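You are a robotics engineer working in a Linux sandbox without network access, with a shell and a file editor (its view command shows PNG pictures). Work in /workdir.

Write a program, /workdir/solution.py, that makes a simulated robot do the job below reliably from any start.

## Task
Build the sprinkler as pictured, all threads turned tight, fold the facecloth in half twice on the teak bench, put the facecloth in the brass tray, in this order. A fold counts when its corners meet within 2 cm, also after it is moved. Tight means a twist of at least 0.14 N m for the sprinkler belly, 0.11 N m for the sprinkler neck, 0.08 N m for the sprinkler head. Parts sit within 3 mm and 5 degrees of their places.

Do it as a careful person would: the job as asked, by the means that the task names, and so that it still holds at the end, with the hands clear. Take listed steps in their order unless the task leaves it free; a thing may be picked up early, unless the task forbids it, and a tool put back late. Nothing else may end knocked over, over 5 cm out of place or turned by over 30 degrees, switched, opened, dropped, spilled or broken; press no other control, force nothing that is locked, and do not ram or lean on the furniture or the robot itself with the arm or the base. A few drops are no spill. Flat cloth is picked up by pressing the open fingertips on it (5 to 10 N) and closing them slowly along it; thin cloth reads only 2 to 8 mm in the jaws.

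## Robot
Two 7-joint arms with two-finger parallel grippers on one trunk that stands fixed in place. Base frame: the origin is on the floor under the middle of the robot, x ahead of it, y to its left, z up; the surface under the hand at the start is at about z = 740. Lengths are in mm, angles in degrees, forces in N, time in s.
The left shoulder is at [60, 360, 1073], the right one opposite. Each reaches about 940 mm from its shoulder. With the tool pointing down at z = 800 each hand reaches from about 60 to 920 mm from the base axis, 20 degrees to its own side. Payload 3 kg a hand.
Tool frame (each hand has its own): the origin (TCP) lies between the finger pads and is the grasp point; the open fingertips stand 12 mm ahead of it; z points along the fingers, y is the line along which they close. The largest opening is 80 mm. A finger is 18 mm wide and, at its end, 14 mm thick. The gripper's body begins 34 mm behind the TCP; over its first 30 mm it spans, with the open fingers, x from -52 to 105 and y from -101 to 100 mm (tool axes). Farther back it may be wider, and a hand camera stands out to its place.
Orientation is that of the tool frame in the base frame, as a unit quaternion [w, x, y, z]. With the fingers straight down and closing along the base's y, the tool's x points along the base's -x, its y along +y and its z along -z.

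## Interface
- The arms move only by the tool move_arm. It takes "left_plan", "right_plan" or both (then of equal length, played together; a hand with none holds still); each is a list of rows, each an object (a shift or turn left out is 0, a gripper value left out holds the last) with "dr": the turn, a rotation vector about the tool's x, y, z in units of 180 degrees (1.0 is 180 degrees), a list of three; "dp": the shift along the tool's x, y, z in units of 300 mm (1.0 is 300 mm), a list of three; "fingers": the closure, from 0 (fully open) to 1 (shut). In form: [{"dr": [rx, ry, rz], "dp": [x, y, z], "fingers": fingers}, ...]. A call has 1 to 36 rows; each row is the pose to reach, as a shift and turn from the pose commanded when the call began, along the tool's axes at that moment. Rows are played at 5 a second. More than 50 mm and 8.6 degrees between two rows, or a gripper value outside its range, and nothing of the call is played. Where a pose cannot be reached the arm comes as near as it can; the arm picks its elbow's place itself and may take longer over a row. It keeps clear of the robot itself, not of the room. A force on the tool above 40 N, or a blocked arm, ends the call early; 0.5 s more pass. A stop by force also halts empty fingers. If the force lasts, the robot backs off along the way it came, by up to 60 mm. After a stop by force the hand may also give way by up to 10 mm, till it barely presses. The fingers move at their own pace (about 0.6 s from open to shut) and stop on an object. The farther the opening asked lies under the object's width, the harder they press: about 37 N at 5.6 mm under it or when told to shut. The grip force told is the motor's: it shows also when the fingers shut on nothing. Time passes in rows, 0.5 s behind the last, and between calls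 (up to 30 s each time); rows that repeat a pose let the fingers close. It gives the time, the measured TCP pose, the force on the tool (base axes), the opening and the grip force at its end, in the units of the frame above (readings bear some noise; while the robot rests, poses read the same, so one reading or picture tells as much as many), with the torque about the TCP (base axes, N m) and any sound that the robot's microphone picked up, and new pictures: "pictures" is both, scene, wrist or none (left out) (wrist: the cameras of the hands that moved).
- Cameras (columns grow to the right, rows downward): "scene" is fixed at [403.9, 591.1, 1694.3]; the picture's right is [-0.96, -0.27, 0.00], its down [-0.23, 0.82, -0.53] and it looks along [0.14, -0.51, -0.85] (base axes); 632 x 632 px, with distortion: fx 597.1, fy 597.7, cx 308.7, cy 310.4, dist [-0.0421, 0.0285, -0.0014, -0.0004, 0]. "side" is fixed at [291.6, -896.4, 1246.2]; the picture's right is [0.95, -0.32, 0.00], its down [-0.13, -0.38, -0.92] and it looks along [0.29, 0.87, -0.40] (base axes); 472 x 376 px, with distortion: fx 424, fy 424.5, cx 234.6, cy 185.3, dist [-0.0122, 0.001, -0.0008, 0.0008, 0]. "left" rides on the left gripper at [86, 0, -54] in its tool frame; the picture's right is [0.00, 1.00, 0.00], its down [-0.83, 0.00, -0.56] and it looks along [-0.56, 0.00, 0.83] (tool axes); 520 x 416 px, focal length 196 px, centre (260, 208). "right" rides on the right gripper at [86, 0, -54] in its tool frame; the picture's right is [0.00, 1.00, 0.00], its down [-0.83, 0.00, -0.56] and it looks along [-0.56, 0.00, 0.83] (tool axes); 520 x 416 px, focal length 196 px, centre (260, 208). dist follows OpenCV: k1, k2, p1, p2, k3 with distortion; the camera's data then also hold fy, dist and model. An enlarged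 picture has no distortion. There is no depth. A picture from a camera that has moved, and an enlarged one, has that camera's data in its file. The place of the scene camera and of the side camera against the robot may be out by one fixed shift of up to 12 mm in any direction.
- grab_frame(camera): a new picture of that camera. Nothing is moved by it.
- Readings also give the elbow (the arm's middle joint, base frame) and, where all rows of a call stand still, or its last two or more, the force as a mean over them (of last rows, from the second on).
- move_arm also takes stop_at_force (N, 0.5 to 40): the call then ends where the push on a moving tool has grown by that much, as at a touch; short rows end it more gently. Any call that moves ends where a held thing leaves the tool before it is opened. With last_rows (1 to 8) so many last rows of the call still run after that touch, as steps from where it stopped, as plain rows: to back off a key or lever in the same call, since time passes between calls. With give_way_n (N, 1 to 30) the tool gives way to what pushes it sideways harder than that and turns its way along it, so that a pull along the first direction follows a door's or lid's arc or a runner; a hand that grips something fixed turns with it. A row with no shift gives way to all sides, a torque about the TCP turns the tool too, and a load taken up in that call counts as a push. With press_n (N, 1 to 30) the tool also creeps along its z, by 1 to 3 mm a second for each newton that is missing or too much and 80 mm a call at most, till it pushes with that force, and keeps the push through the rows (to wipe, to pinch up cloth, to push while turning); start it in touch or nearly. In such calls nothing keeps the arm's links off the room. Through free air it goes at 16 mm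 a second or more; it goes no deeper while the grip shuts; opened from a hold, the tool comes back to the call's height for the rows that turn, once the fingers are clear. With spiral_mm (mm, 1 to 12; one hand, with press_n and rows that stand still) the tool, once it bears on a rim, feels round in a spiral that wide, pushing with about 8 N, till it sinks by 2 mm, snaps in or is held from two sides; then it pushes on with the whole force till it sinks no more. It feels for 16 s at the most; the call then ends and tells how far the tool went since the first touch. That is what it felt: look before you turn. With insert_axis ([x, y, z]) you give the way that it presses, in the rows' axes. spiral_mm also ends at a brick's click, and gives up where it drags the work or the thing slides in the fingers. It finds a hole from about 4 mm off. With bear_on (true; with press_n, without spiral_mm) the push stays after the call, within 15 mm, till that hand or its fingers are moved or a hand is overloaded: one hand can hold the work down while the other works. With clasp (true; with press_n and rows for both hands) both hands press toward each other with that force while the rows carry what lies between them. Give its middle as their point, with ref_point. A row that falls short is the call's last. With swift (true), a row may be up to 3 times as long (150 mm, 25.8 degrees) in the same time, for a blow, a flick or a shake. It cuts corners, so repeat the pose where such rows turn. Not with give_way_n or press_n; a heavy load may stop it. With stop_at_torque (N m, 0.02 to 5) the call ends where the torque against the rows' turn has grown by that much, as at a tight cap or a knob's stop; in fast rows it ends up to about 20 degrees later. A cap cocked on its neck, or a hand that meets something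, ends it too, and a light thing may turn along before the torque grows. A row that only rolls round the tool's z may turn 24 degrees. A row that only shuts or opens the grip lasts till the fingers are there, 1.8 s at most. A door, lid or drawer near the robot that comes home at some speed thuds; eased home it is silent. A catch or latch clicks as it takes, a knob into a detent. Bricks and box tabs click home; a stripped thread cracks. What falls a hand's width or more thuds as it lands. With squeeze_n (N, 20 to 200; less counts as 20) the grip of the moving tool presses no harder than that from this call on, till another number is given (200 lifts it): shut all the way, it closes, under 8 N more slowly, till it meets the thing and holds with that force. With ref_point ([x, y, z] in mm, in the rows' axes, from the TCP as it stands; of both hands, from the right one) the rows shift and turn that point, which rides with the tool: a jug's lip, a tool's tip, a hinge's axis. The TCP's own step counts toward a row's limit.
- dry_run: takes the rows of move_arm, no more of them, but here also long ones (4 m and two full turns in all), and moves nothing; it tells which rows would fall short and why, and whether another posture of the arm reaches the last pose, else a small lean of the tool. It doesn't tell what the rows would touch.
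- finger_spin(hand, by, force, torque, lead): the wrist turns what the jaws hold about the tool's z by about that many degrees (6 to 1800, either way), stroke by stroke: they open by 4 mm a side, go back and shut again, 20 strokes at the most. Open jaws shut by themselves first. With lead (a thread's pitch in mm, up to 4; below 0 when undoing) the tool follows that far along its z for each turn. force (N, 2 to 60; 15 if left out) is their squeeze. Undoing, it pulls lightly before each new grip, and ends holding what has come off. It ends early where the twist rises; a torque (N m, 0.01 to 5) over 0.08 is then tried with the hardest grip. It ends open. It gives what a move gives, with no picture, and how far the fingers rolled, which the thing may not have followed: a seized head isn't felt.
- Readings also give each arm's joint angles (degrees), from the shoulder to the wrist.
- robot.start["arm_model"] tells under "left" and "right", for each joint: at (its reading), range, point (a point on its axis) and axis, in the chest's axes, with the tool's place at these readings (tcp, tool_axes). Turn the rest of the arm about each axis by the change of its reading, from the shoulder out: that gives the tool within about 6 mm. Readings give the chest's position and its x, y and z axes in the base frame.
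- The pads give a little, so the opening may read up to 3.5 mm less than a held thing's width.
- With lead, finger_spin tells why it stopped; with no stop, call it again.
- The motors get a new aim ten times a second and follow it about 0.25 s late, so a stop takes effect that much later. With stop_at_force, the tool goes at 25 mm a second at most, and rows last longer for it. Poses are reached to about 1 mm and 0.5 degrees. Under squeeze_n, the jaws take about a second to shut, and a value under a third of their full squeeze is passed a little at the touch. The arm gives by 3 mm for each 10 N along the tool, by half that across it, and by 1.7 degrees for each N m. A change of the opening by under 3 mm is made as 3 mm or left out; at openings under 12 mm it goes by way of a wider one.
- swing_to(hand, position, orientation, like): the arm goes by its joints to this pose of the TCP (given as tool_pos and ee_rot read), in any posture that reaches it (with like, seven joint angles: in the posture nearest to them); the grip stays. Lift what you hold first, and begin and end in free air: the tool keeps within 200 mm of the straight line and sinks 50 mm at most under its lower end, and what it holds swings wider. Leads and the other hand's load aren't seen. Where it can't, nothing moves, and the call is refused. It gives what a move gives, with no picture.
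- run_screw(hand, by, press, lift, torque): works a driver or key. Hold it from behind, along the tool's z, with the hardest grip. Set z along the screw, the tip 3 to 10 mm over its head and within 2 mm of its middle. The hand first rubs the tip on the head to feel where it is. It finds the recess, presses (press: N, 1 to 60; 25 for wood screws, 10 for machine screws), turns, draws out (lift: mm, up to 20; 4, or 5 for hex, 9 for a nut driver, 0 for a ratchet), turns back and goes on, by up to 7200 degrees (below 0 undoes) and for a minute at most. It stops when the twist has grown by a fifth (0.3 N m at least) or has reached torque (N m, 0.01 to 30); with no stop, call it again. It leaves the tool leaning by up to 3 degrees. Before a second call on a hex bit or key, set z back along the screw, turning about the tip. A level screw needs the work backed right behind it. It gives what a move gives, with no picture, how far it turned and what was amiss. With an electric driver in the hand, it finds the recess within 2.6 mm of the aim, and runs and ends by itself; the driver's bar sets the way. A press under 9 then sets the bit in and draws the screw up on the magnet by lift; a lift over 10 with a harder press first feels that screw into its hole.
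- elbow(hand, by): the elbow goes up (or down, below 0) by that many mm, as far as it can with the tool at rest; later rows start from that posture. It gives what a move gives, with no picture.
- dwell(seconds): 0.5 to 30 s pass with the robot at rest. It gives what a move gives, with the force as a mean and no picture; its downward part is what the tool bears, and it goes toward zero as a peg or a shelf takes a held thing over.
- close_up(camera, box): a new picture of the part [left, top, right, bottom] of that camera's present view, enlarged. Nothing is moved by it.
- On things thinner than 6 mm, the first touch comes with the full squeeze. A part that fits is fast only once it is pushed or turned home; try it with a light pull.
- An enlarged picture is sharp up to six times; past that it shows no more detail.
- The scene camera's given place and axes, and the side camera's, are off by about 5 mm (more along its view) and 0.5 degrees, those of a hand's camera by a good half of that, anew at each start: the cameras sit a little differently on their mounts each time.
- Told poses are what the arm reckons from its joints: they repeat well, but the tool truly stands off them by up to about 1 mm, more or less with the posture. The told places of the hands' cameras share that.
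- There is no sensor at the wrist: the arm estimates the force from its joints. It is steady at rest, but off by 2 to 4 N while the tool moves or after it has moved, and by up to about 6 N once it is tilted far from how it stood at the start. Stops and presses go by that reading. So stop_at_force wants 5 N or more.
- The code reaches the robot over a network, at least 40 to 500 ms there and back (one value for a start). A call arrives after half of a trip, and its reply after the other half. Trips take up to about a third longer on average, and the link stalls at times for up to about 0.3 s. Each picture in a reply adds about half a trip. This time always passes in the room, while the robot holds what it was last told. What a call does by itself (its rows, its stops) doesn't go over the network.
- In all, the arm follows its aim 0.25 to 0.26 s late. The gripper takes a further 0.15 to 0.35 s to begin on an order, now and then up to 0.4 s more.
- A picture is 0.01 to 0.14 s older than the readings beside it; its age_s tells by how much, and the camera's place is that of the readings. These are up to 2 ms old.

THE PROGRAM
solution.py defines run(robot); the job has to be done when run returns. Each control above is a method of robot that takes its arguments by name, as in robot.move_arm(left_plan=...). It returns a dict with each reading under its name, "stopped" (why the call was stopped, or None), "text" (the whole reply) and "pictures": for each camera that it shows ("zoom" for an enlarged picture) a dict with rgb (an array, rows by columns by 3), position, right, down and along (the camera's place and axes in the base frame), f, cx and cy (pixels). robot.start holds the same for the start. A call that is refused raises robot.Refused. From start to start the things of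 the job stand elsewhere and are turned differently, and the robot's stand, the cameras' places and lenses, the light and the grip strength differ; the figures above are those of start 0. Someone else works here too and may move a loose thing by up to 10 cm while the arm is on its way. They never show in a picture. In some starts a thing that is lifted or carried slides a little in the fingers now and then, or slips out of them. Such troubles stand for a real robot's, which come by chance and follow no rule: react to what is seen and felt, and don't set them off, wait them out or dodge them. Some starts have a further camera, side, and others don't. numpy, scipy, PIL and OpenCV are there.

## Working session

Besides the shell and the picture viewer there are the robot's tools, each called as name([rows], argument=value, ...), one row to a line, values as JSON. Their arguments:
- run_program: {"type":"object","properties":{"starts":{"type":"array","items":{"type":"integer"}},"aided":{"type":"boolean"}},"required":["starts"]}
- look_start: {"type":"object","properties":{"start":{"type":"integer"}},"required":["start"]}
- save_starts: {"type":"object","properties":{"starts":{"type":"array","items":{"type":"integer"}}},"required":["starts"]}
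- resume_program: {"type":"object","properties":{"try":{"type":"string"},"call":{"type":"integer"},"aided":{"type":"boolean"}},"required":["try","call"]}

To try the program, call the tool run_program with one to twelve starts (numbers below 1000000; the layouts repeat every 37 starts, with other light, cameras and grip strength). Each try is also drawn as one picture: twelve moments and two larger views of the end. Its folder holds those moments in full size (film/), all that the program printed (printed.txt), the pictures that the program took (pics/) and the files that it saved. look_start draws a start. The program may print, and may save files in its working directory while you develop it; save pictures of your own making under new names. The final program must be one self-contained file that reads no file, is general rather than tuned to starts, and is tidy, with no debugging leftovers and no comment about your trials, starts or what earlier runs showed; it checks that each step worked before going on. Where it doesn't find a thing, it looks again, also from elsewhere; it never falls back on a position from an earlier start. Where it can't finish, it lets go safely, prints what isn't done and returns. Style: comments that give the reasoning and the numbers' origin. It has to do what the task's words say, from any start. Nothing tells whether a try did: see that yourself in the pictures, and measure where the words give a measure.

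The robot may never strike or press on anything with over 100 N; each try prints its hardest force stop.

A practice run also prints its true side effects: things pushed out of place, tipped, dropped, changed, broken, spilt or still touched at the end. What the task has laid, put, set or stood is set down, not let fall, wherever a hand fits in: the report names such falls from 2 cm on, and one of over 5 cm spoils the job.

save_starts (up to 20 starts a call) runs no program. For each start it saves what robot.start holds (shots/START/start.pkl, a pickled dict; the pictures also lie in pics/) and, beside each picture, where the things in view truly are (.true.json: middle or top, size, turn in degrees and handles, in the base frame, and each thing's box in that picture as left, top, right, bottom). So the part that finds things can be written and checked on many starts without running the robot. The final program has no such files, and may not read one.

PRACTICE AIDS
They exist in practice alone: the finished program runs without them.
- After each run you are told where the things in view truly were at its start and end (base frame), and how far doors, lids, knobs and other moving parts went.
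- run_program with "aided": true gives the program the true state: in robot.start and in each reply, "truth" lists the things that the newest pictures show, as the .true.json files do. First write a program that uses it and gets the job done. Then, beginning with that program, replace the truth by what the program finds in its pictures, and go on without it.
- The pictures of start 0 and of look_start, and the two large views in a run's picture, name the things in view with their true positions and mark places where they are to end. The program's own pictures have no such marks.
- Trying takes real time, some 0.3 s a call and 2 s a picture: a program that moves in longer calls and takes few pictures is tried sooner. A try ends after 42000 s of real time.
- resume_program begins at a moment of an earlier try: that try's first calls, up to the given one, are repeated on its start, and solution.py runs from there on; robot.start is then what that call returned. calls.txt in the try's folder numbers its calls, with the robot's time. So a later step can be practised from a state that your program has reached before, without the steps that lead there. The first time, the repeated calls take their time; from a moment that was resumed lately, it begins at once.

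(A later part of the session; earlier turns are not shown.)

View /workdir/v/end73.png

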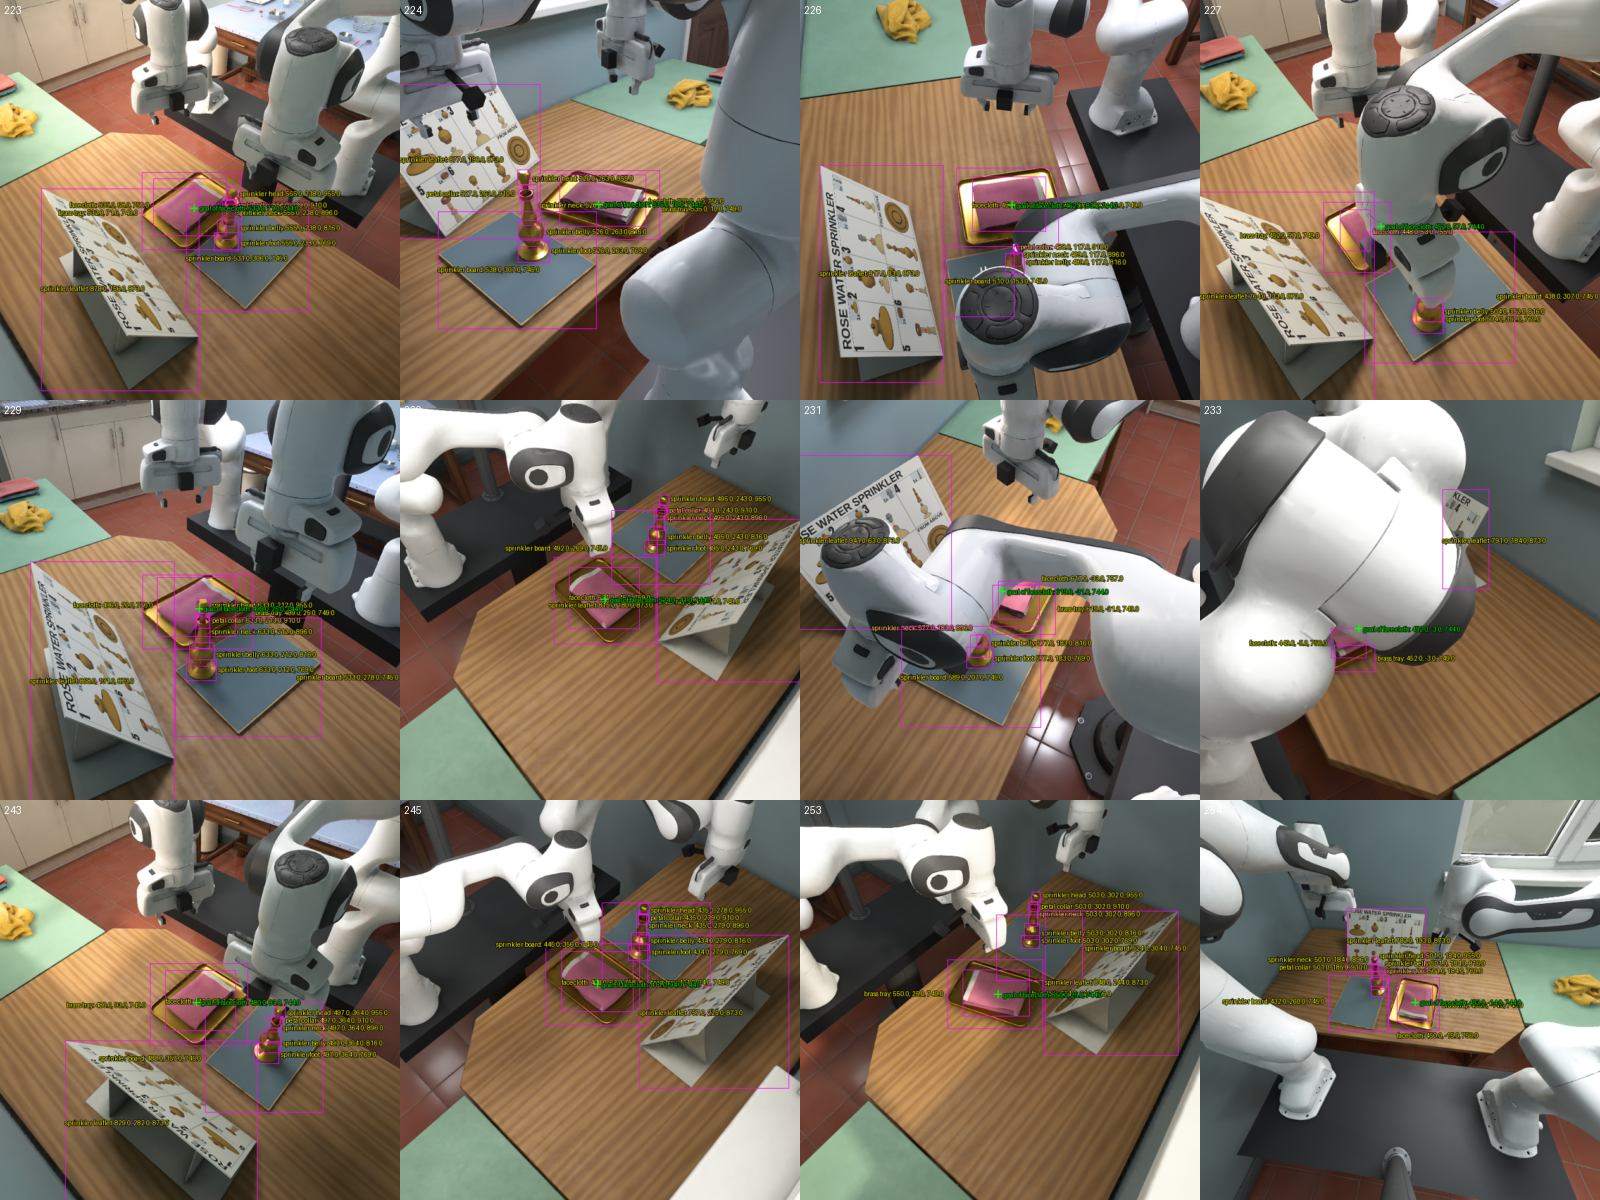

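```bash
cd /workdir && sed -n 60,560p solution.py
```

```text
def at_height(thing, z):
    """A point or a pose, brought to another height."""
    return np.r_[thing[:2], z, thing[3:]]


def norm(v):
    return np.linalg.norm(v, axis=-1)


def unit(v):
    return v / np.maximum(norm(v), 1e-9)[..., None]


def heading(degrees):
    angle = np.radians(degrees)
    return np.stack([np.cos(angle), np.sin(angle), 0 * angle], -1)


def bearing(v):
    return np.degrees(np.arctan2(v[1], v[0]))


def wrap(degrees):
    return (degrees + 180) % 360 - 180


def steps_through(ways, stride=40.0, turn=8.0):
    """Cuts the legs between waypoints into even steps. Each waypoint has one pose a hand."""
    steps = []
    for a, b in zip(ways, ways[1:]):
        d = np.atleast_2d(b - a)
        count = int(np.ceil(max(norm(d[:, :3]).max() / stride,
                                (norm(d[:, 3:5]) + np.abs(d[:, 5])).max() / turn, 1)))
        steps += [a + (b - a) * k / count for k in range(1, count + 1)]
    return np.array(steps)


# ---------------------------------------------------------------- the arms' joints and links
# Balls that fill the links, measured from pictures: the joint that they count from (0 is the
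# shoulder's), two (joint's axis, distance) steps from it, and the radius. The forearm bows out
# to one side of the wrist.
LINK_BALLS = [
    (2, (2, 50), (3, 0), 62), (3, (3, 55), (4, 0), 58), (3, (3, -55), (4, 0), 58),  # elbow
    (4, (4, 310), (5, 0), 60), (4, (4, 230), (5, 0), 60), (4, (4, 160), (5, -50), 50),  # forearm
    (4, (4, 85), (5, -85), 42), (4, (4, 0), (5, -82), 54), (4, (4, 0), (5, -30), 54),
    (4, (4, 0), (5, 8), 52), (6, (6, 140), (5, 0), 52), (6, (6, 90), (5, 0), 50),  # wrist
    (6, (6, 35), (5, 0), 52)]


class Chain:
    """One arm's kinematics, from the model that the robot tells. Angles are in degrees."""

    def __init__(self, start, hand):
        model = start['arm_model'][hand]
        chest, turn = np.array(start['chest position']), np.array(start['chest axes'])
        self.mirror = 1 if hand == 'left' else -1  # the right arm is the left one's mirror image
        self.told = np.array(model['at'], float)
        self.low, self.high = np.array(model['range'], float).T
        self.points = chest + np.array([*model['point'], model['tcp']]) @ turn
        self.axes = unit(np.array(model['axis']) @ turn)
        self.tool = (np.array(model['tool_axes']) @ turn).T

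    def forward(self, joints):
        """A point on each joint's axis and, last, the TCP; the joints' axes; the tool's axes."""
        turns = Rotation.from_rotvec(self.axes * (joints - self.told)[:, None], degrees=True).as_matrix()
        points, axes, turn = self.points.copy(), self.axes.copy(), np.eye(3)
        for k in range(7):
            axes[k] = turn @ self.axes[k]
            turn = turn @ turns[k]
            points[k + 1] = points[k] + turn @ (self.points[k + 1] - self.points[k])
        return points, axes, turn @ self.tool

    def track(self, joints, poses):
        """The joints at each of these near poses, or None if one is out of reach.

        The robot, too, turns its joints as little as it can, which sets where the elbow goes.
        """
        postures = []
        low, high = np.minimum(self.low + 3, joints - 1), np.maximum(self.high - 3, joints + 1)
        for pose, wanted in zip(poses, axes_of(poses)):
            for _ in range(6):
                points, axes, tool = self.forward(joints)
                miss = np.r_[(pose[:3] - points[7]) / 300, np.cross(tool.T, wanted.T).sum(0) / 2]
                if norm(miss) < 0.005:
                    break
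                slopes = np.c_[np.cross(axes, points[7] - points[:7]) / 300, axes]
                step = slopes @ np.linalg.solve(slopes.T @ slopes + 1e-4 * np.eye(6), miss)
                joints = joints + np.degrees(step)
            if norm(miss) > 0.005 or (joints < low).any() or (joints > high).any():
                return None
            postures.append(joints)
        return postures

    def balls(self, joints):
        """The links as balls: their centres and radii."""
        points, axes, _ = self.forward(joints)
        centres = [points[joint] + self.mirror * (axes[first] * far + axes[second] * aside)
                   for joint, (first, far), (second, aside), _ in LINK_BALLS]
        return np.array(centres), np.array([ball[3] for ball in LINK_BALLS])


# ---------------------------------------------------------------- the arms
HANDS = ('left', 'right')
WIDE_OPEN = 80.0
GIVE = 0.3  # mm that the arm gives along the tool for each newton, as the task gives it


def closure(opening):
    return float(np.clip(1 - opening / WIDE_OPEN, 0, 1))


class Arms:
    """Moves the hands by poses in the base frame and keeps the newest readings."""

    def __init__(self, robot):
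        self.robot = robot
        self.reply = robot.start
        self.yaw_near = dict.fromkeys(HANDS, 0.0)
        self.chain = {hand: Chain(robot.start, hand) for hand in HANDS}

    def pose(self, hand):
        w, x, y, z = self.reply[hand + '_ee_rot']
        turn = Rotation.from_quat([x, y, z, w]) * Rotation.from_matrix(FINGERS_DOWN)
        yaw, pitch, roll = turn.as_euler('ZYX', degrees=True)
        yaw = self.yaw_near[hand] + wrap(yaw - self.yaw_near[hand])
        return pose_at(self.reply[hand + '_tool_pos'], yaw, pitch, roll)

    def joints(self, hand):
        return np.array(self.reply[hand + '_joint angles'], float)

    def width(self, hand):
        return self.reply[hand + '_grip_width']

    def push(self, hand):
        """How hard the tool presses along its fingers."""
        return -axes_of(self.pose(hand))[:, 2] @ self.reply[hand + '_contact_force']

    def rows(self, hand, poses, opening=None):
        """Poses as rows of move_arm, which count from the present pose along the tool's axes."""
        now = self.pose(hand)
        axes = axes_of(now)
        shifts = (poses[:, :3] - now[:3]) @ axes / 300
        turns = Rotation.from_matrix(axes.T @ axes_of(poses)).as_rotvec() / np.pi
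        for before, turn in zip(turns, turns[1:]):
            if norm(turn - before) > 1:  # past half a turn a rotation vector flips over
                turn -= 2 * unit(turn)
        grip = {} if opening is None else {'fingers': closure(opening)}
        return [{'dp': p.tolist(), 'dr': r.tolist(), **grip} for p, r in zip(shifts, turns)]

    def ask(self, control, **arguments):
        """Calls one of the robot's controls. A refusal has moved nothing, and counts as a mishap."""
        try:
            return getattr(self.robot, control)(**arguments)
        except self.robot.Refused as refusal:
            raise Mishap(f'{control} was refused ({refusal})') from None

    def play(self, plans, **options):
        """One call of move_arm. Returns whether it ran to its end."""
        self.reply = self.ask('move_arm', **{hand + '_plan': rows for hand, rows in plans.items()}, **options)
        return not self.reply['stopped']

    def glide(self, ways, opening=None, stride=40.0, turn=8.0, **options):
        """Takes one hand or both through their waypoints. Returns whether they got there."""
        hands = list(ways)
        points = np.array([[self.pose(hand), *ways[hand]] for hand in hands]).swapaxes(0, 1)
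        steps = steps_through(points, stride, turn)
        for first in range(0, len(steps), 36):
            part = steps[first:first + 36]
            plans = {hand: self.rows(hand, part[:, k], opening) for k, hand in enumerate(hands)}
            self.yaw_near.update({hand: part[len(part) // 2, k, 3] for k, hand in enumerate(hands)})
            if not self.play(plans, **options):
                return False
            # A row out of reach ends the call without a stop being told.
            miss = np.array([self.pose(hand) for hand in hands]) - part[-1]
            if norm(miss[:, :3]).max() > 12 or np.abs(miss[:, 4]).max() > 4:
                return False
        return True

    def move_all(self, ways, **options):
        if not self.glide(ways, **options):
            raise Mishap(self.reply['stopped'] or 'a pose was out of reach')

    def move(self, hand, *ways, **options):
        self.move_all({hand: ways}, **options)

    def rise(self, hand, z):
        """Lifts a hand straight up, unless it is that high already."""
        if self.pose(hand)[2] < z:
            self.move(hand, at_height(self.pose(hand), z))

    def settle(self, hand, pose):
        """Moves, then makes up for what the arm fell short by."""
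        self.move(hand, pose)
        if norm((self.pose(hand) - pose)[:3]) > 0.3:
            self.move(hand, pose)

    def feel(self, hand, *ways, stride=5.0):
        """Moves slowly and stops at a touch. Returns whether something was touched."""
        # The force reads up to 4 N off in motion, so 6 N is the lightest sure touch.
        return not self.glide({hand: ways}, stride=stride, stop_at_force=6)

    def grip(self, hands, opening, **options):
        self.play({hand: [{'fingers': closure(opening)}] * 3 for hand in hands}, **options)

    def open_slowly(self, hands, opening, step):
        openings = np.r_[np.arange(max(map(self.width, hands)) + step, opening, step), opening, opening]
        self.play({hand: [{'fingers': closure(each)} for each in openings] for hand in hands})

    def advance(self, hand, distance):
        """Shifts the tool along its fingers, or back for a distance below 0."""
        count = int(abs(distance) // 30) + 1
        return self.play({hand: [{'dp': [0, 0, distance * k / count / 300]}
                                 for k in range(1, count + 1)]})

    def roll(self, hand, angle, pace=22.0, **options):
        """Turns a hand that points down about its fingers; above 0 is clockwise from above."""
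        count = int(np.ceil(abs(angle) / pace))
        self.yaw_near[hand] = self.pose(hand)[3] - angle / 2
        return self.play({hand: [{'dr': [0, 0, angle * k / count / 180]}
                                 for k in range(1, count + 1)]}, **options)

    def ease(self, hand):
        """Takes back the push that a pressing call leaves on."""
        self.advance(hand, -GIVE * max(self.push(hand) - 1, 0))

    def raise_elbow(self, hand):
        """Move by move the elbow drifts to one side; this brings it back over the arm."""
        points = self.chain[hand].forward(self.joints(hand))[0]
        if abs((points[3] - points[0]) @ unit(np.cross(points[4] - points[0], UP))) > 60:
            self.reply = self.ask('elbow', hand=hand, by=100)

    def swing(self, hand, like):
        """Takes the posture that is nearest to these joint angles; the hand stays where it is."""
        self.reply = self.ask('swing_to', hand=hand, position=self.reply[hand + '_tool_pos'],
                              orientation=self.reply[hand + '_ee_rot'], like=list(like))

    def unwind(self, hand):
        """Takes the posture that the arm had at the start."""
        self.raise_elbow(hand)
        self.swing(hand, self.chain[hand].told.tolist())

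    def reaches(self, hand, *ways):
        """Whether the arm could follow these waypoints from its present posture."""
        steps = steps_through([self.pose(hand), *ways], stride=400, turn=45)
        reply = self.ask('dry_run', **{hand + '_plan': self.rows(hand, steps[:36])})
        return 'short' not in reply['text']


# ---------------------------------------------------------------- pictures
# The hands' cameras as the task gives them: place and axes in the tool frame, size and lens.
CAMERA_PLACE = np.array([86.0, 0.0, -54.0])
CAMERA_AXES = np.array([[0, 1, 0], [-0.8267, 0, -0.5626], [-0.5626, 0, 0.8267]]).T
CAMERA_SIZE = np.array([520.0, 416.0])
CAMERA_F = 196.0


def hand_blocks(opening):
    """The hand as boxes in the tool frame, each by its lowest and its highest corner.

    Finger tips and body are the task's figures; the rest was measured from pictures.
    """
    blocks = [((-33, -101, -100), (33, 101, -34)),  # body
              ((-52, -45, -100), (98, 45, -45)), ((0, -45, -100), (105, 45, -57)),  # the camera
              ((-86, -24, -158), (0, 24, -105))]  # the handle on the wrist
    for side in (-1, 1):
        for wide, thick, back, front in ((9, 14, -12, 12), (11, 27, -34, -10)):
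            y = sorted((side * opening / 2, side * (opening / 2 + thick)))
            blocks.append(((-wide, y[0], back), (wide, y[1], front)))
    return np.array(blocks, float)


def sample(image, pixels):
    """The image at fractional pixels, given in an array of any shape."""
    flat = pixels.reshape(-1, 2).astype(np.float32)
    rows = -(-len(flat) // 4096)  # cv2.remap takes no side over 32767
    grid = np.resize(flat, (rows, min(len(flat), 4096), 2))
    values = cv2.remap(image, grid, None, cv2.INTER_LINEAR, borderMode=cv2.BORDER_REPLICATE)
    depth = image.shape[2:]
    return values.reshape(-1, *depth)[:len(flat)].reshape(pixels.shape[:-1] + depth)


class View:
    """A picture of a hand's camera with its geometry. Pixel centres lie on whole numbers."""

    def __init__(self, picture, mount, opening):
        self.rgb = picture['rgb']
        self.told_place = np.array(picture['position'], float)
        self.told_axes = np.array([picture['right'], picture['down'], picture['along']], float).T
        self.f = picture['f']
        self.centre = np.array([picture['cx'], picture['cy']]) - 0.5
        self.remount(mount)
        smooth = cv2.GaussianBlur(self.rgb.astype(np.float32), (0, 0), 0.9)
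        # Brightness counts less than hue for edges: polished metal is full of highlights.
        self.lab = cv2.cvtColor(smooth / 255, cv2.COLOR_RGB2Lab) * np.float32([0.7, 1, 1])
        # Ratios of the channels do not change with the light's strength; 8 tames dark grain.
        red, green, blue = np.log(smooth + 8).transpose(2, 0, 1)
        self.hue = np.dstack([red - green, blue - green])
        self.light = green
        self.free = self.past_the_hand(opening)

    def past_the_hand(self, opening):
        """1 where the picture shows the room and 0 where the hand's own fingers or body are."""
        free = np.ones(self.rgb.shape[:2], np.uint8)
        blocks = hand_blocks(opening) + np.array([-2.5, 2.5])[:, None]
        for block in np.delete(blocks, [1, 2, 3], axis=0):
            local = (np.array(list(itertools.product(*block.T))) - CAMERA_PLACE) @ CAMERA_AXES
            pixels = self.centre + self.f * local[:, :2] / np.maximum(local[:, 2:], 5.0)
            cv2.fillConvexPoly(free, cv2.convexHull(pixels.astype(np.int32)), 0)
        free[[0, -1]] = free[:, [0, -1]] = 0
        return free

    def remount(self, mount):
        """Corrects the told pose by a shift (mm) and a turn (radians) in the camera's axes."""
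        self.place = self.told_place + self.told_axes @ mount[:3]
        self.axes = self.told_axes @ Rotation.from_rotvec(mount[3:]).as_matrix()

    def project(self, points):
        local = (points - self.place) @ self.axes
        return self.centre + self.f * local[..., :2] / np.maximum(local[..., 2:], 1.0)

    def rays(self, pixels):
        flat = (pixels - self.centre) / self.f
        return unit(flat @ self.axes[:, :2].T + self.axes[:, 2])

    def on_level(self, pixels, z):
        rays = self.rays(pixels)
        return self.place + rays * (z - self.place[2]) / np.minimum(rays[..., 2:], -1e-3)

    def shows(self, pixels):
        return sample(self.free, pixels) > 0

    def scale(self, point):
        """Pixels to the mm at that point."""
        return self.f / ((point - self.place) @ self.axes[:, 2])


class Eyes:
    """Takes pictures with the hands' cameras."""

    def __init__(self, arms):
        self.arms = arms
        self.mount = {hand: np.zeros(6) for hand in HANDS}

    def whole(self, hand):
        picture = self.arms.robot.grab_frame(camera=hand)['pictures'][hand]
        return View(picture, self.mount[hand], self.arms.width(hand))

    def closer(self, hand, points, tiles=1):
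        """An enlarged picture that holds these points, put together from tiles by tiles."""
        pose = self.arms.pose(hand)
        local = ((points - pose[:3]) @ axes_of(pose) - CAMERA_PLACE) @ CAMERA_AXES
        pixels = CAMERA_SIZE / 2 + CAMERA_F * local[:, :2] / np.maximum(local[:, 2:], 1.0)
        # Past six times a picture shows no more. Sizes of 10 by 8 keep the tiles on whole pixels.
        share = np.clip((np.ptp(pixels, axis=0) / CAMERA_SIZE).max(), 1 / 6, 1)
        tile = np.array([10, 8]) * min(np.ceil(share * 52 / tiles), 52 // tiles)
        corner = (pixels.min(0) + pixels.max(0) - tile * tiles) / 2
        corner = np.clip(corner, 0, CAMERA_SIZE - tile * tiles).round()
        pictures = [[self.arms.robot.close_up(
            camera=hand, box=[*map(float, corner + tile * (i, j)), *map(float, corner + tile * (i + 1, j + 1))]
        )['pictures']['zoom'] for i in range(tiles)] for j in range(tiles)]
        rgb = np.vstack([np.hstack([picture['rgb'] for picture in row]) for row in pictures])
        return View({**pictures[0][0], 'rgb': rgb}, self.mount[hand], self.arms.width(hand))


# ---------------------------------------------------------------- the sprinkler's parts
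class Shape:
    """A turned part, by its half section: (height, radius) from the bottom round to the top."""

    def __init__(self, name, section, rests):
        self.name, self.rests = name, rests
        self.section = np.array(section, float)
        self.height, self.radius = self.section.max(0)
        self.section[:, 0] -= self.height / 2
        self.reach = norm(self.section).max()
        self.solid = np.zeros((int(self.radius * 4) + 3, int(self.height * 4) + 5), np.uint8)
        cv2.fillPoly(self.solid, [self.cells(self.section).round().astype(np.int32)], 1)
        self.solid = cv2.erode(self.solid, np.ones((3, 3), np.uint8))
        self.prepare_edges(spacing=self.reach / 20)
        levels = np.linspace(1.5, self.height - 1.5, int(self.height / self.reach * 4) + 1)
        widths = [np.flatnonzero(self.solid[:, int(4 * z + 2)]).max() / 4 for z in levels]
        self.lining = np.c_[levels - self.height / 2, np.array(widths) - 1]

    def cells(self, section):
        return (section + [self.height / 2 + 0.5, 0]) * 4

    def prepare_edges(self, spacing):
        """Points on the flanks, which show as the outline, and on the rims between them."""
        sides = np.diff(self.section, axis=0)
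        normals = unit(sides[:, ::-1] * [-1, 1])
        flanks, rims = [], []
        for start, side, normal in zip(self.section, sides, normals):
            if normal[1] > 0.1:
                count = int(norm(side) / spacing) + 1
                flanks += [[*(start + side * (k + 0.5) / count), *normal] for k in range(count)]
        for corner, before, after in zip(self.section[1:], normals, normals[1:]):
            if before[0] * after[1] < before[1] * after[0]:  # an outer corner
                angles = np.linspace(0, 2 * np.pi, int(2 * np.pi * corner[1] / spacing), False)
                rims += [[*corner, angle, *before, *after] for angle in angles]
        self.flanks, self.rims = np.array(flanks), np.array(rims)

    def edges(self, across, up):
        """Points and directions of the edges that an eye at (across, 0, up) of the part sees."""
        z, r, normal_z, normal_r = self.flanks.T
        cosine = (r - normal_z * (up - z) / normal_r) / max(across, 1e-6)
        z, r, normal_z, normal_r = np.tile(self.flanks[np.abs(cosine) < 1], (2, 1)).T
        angle = np.outer([-1, 1], np.arccos(cosine[np.abs(cosine) < 1])).ravel()
        points = [np.c_[r * np.cos(angle), r * np.sin(angle), z]]
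        ways = [np.c_[-normal_z * np.cos(angle), -normal_z * np.sin(angle), normal_r]]

        z, r, angle = self.rims[:, :3].T
        sight = np.c_[up - z, across * np.cos(angle) - r]
        before, after = self.rims[:, 3:5], self.rims[:, 5:]
        seen = ((sight * before).sum(1) > 0).astype(int) + ((sight * after).sum(1) > 0)
        # Between two faces in view, only a corner sharper than 45 degrees shows as an edge.
        edge = (seen == 1) | ((seen == 2) & ((before * after).sum(1) < 0.7))
        points.append(np.c_[r * np.cos(angle), r * np.sin(angle), z][edge])
        ways.append(np.c_[-np.sin(angle), np.cos(angle), 0 * z][edge])

        points, ways = np.vstack(points), np.vstack(ways)
        toward = unit([across, 0, up] - points)[:, None]
        probes = points[:, None] + toward * np.geomspace(0.8, 2 * self.reach, 24)[:, None]
        section = np.stack([probes[..., 2], np.hypot(probes[..., 0], probes[..., 1])], -1)
        clear = ~sample(self.solid, self.cells(section)).any(1)
        return points[clear], ways[clear]

    def centre_height(self, axis):
        """How far the middle is above a level surface that the part rests on."""
        return (self.section @ [-axis[2], np.hypot(axis[0], axis[1])]).max()


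class Part:
    """A shape at its middle, with the unit vector from its bottom to its top."""

    def __init__(self, shape, centre, axis=UP):
        self.shape, self.centre, self.axis = shape, np.array(centre, float), unit(np.array(axis))

    @property
    def tilt(self):
        return np.degrees(np.arccos(np.clip(self.axis[2], -1, 1)))

    def at(self, height):
        """The point on the axis at this height over the part's own bottom."""
        return self.centre + self.axis * (height - self.shape.height / 2)

    def frame(self, toward):
        across = unit(np.cross(self.axis, toward + [1e-4, 2e-4, 3e-4]))
        return np.array([np.cross(across, self.axis), across, self.axis])

    def rings(self, section=None, count=24):
        z, r = (self.shape.section if section is None else section).T[..., None]
        angle = np.linspace(0, 2 * np.pi, count, False)
        local = np.stack(np.broadcast_arrays(r * np.cos(angle), r * np.sin(angle), z), -1)
        return self.centre + local @ self.frame(UP)

    def surface(self):
        section = self.shape.section
        return self.rings(np.vstack([np.linspace(a, b, int(norm(b - a) / 5) + 1, False)
                                     for a, b in zip(section, section[1:])])).reshape(-1, 3)

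    def envelope(self, margin):
        """Points all round the part, a margin away from it."""
        rings = self.rings(count=8).reshape(-1, 1, 3)
        return (rings + margin * np.vstack([np.eye(3), -np.eye(3)])).reshape(-1, 3)

    def carried(self, start, end):
        """The part after the hand that holds it has gone from one pose to another."""
        turn = axes_of(end) @ axes_of(start).T
        return Part(self.shape, end[:3] + turn @ (self.centre - start[:3]), turn @ self.axis)

    def skin(self):
        """Points spread just under the outer surface."""
        return self.rings(self.shape.lining, 8).reshape(-1, 3)

    def edges(self, eye):
        frame = self.frame(eye - self.centre)
        across, _, up = frame @ (eye - self.centre)
        points, ways = self.shape.edges(across, up)
        return self.centre + points @ frame, ways @ frame

    def paint(self, canvas, project):
        rings = project(self.rings())
        for pair in zip(rings, rings[1:]):
            hull = cv2.convexHull((np.vstack(pair) * 16).astype(np.int32))
            cv2.fillConvexPoly(canvas, hull, 1, shift=4)
        return canvas


# Sections measured from pictures. "rests" are the tilts at which a part can come to lie,
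# on the flat or against the board's edge.
FOOT = Shape('foot', [
    (0, 0), (0, 35), (3.8, 35.7), (9.2, 22.1), (16.8, 10.8), (22.1, 10.4), (27.5, 14.2), (30.2, 15),
    (30.2, 3.9), (37, 3.9), (38, 2.9), (38, 0)], rests=[0])
BELLY = Shape('belly', [
    (9, 0), (9, 4.3), (0, 5.4), (0, 17), (3.7, 16.5), (14.5, 25.2), (23.5, 29), (37.3, 28.3),
    (47.6, 22), (56.3, 10.5), (62, 10), (72, 9.5), (72, 7.2), (55, 7.2), (55, 0)],
    rests=[0, 70, 99, 125])
THIMBLE = Shape('thimble', [
    (0, 0), (0, 5.4), (0.8, 6.5), (14, 6.5), (14, 9.9), (16, 9.9), (16, 7), (24, 6.6), (24, 0)],
    rests=[0, 76, 110, 180])
NECK = Shape('neck', [
    (22, 0), (22, 10.3), (0, 11.5), (0, 15.8), (12, 15.7), (22.2, 11.4), (58.1, 5.8), (60.4, 10.3),
```

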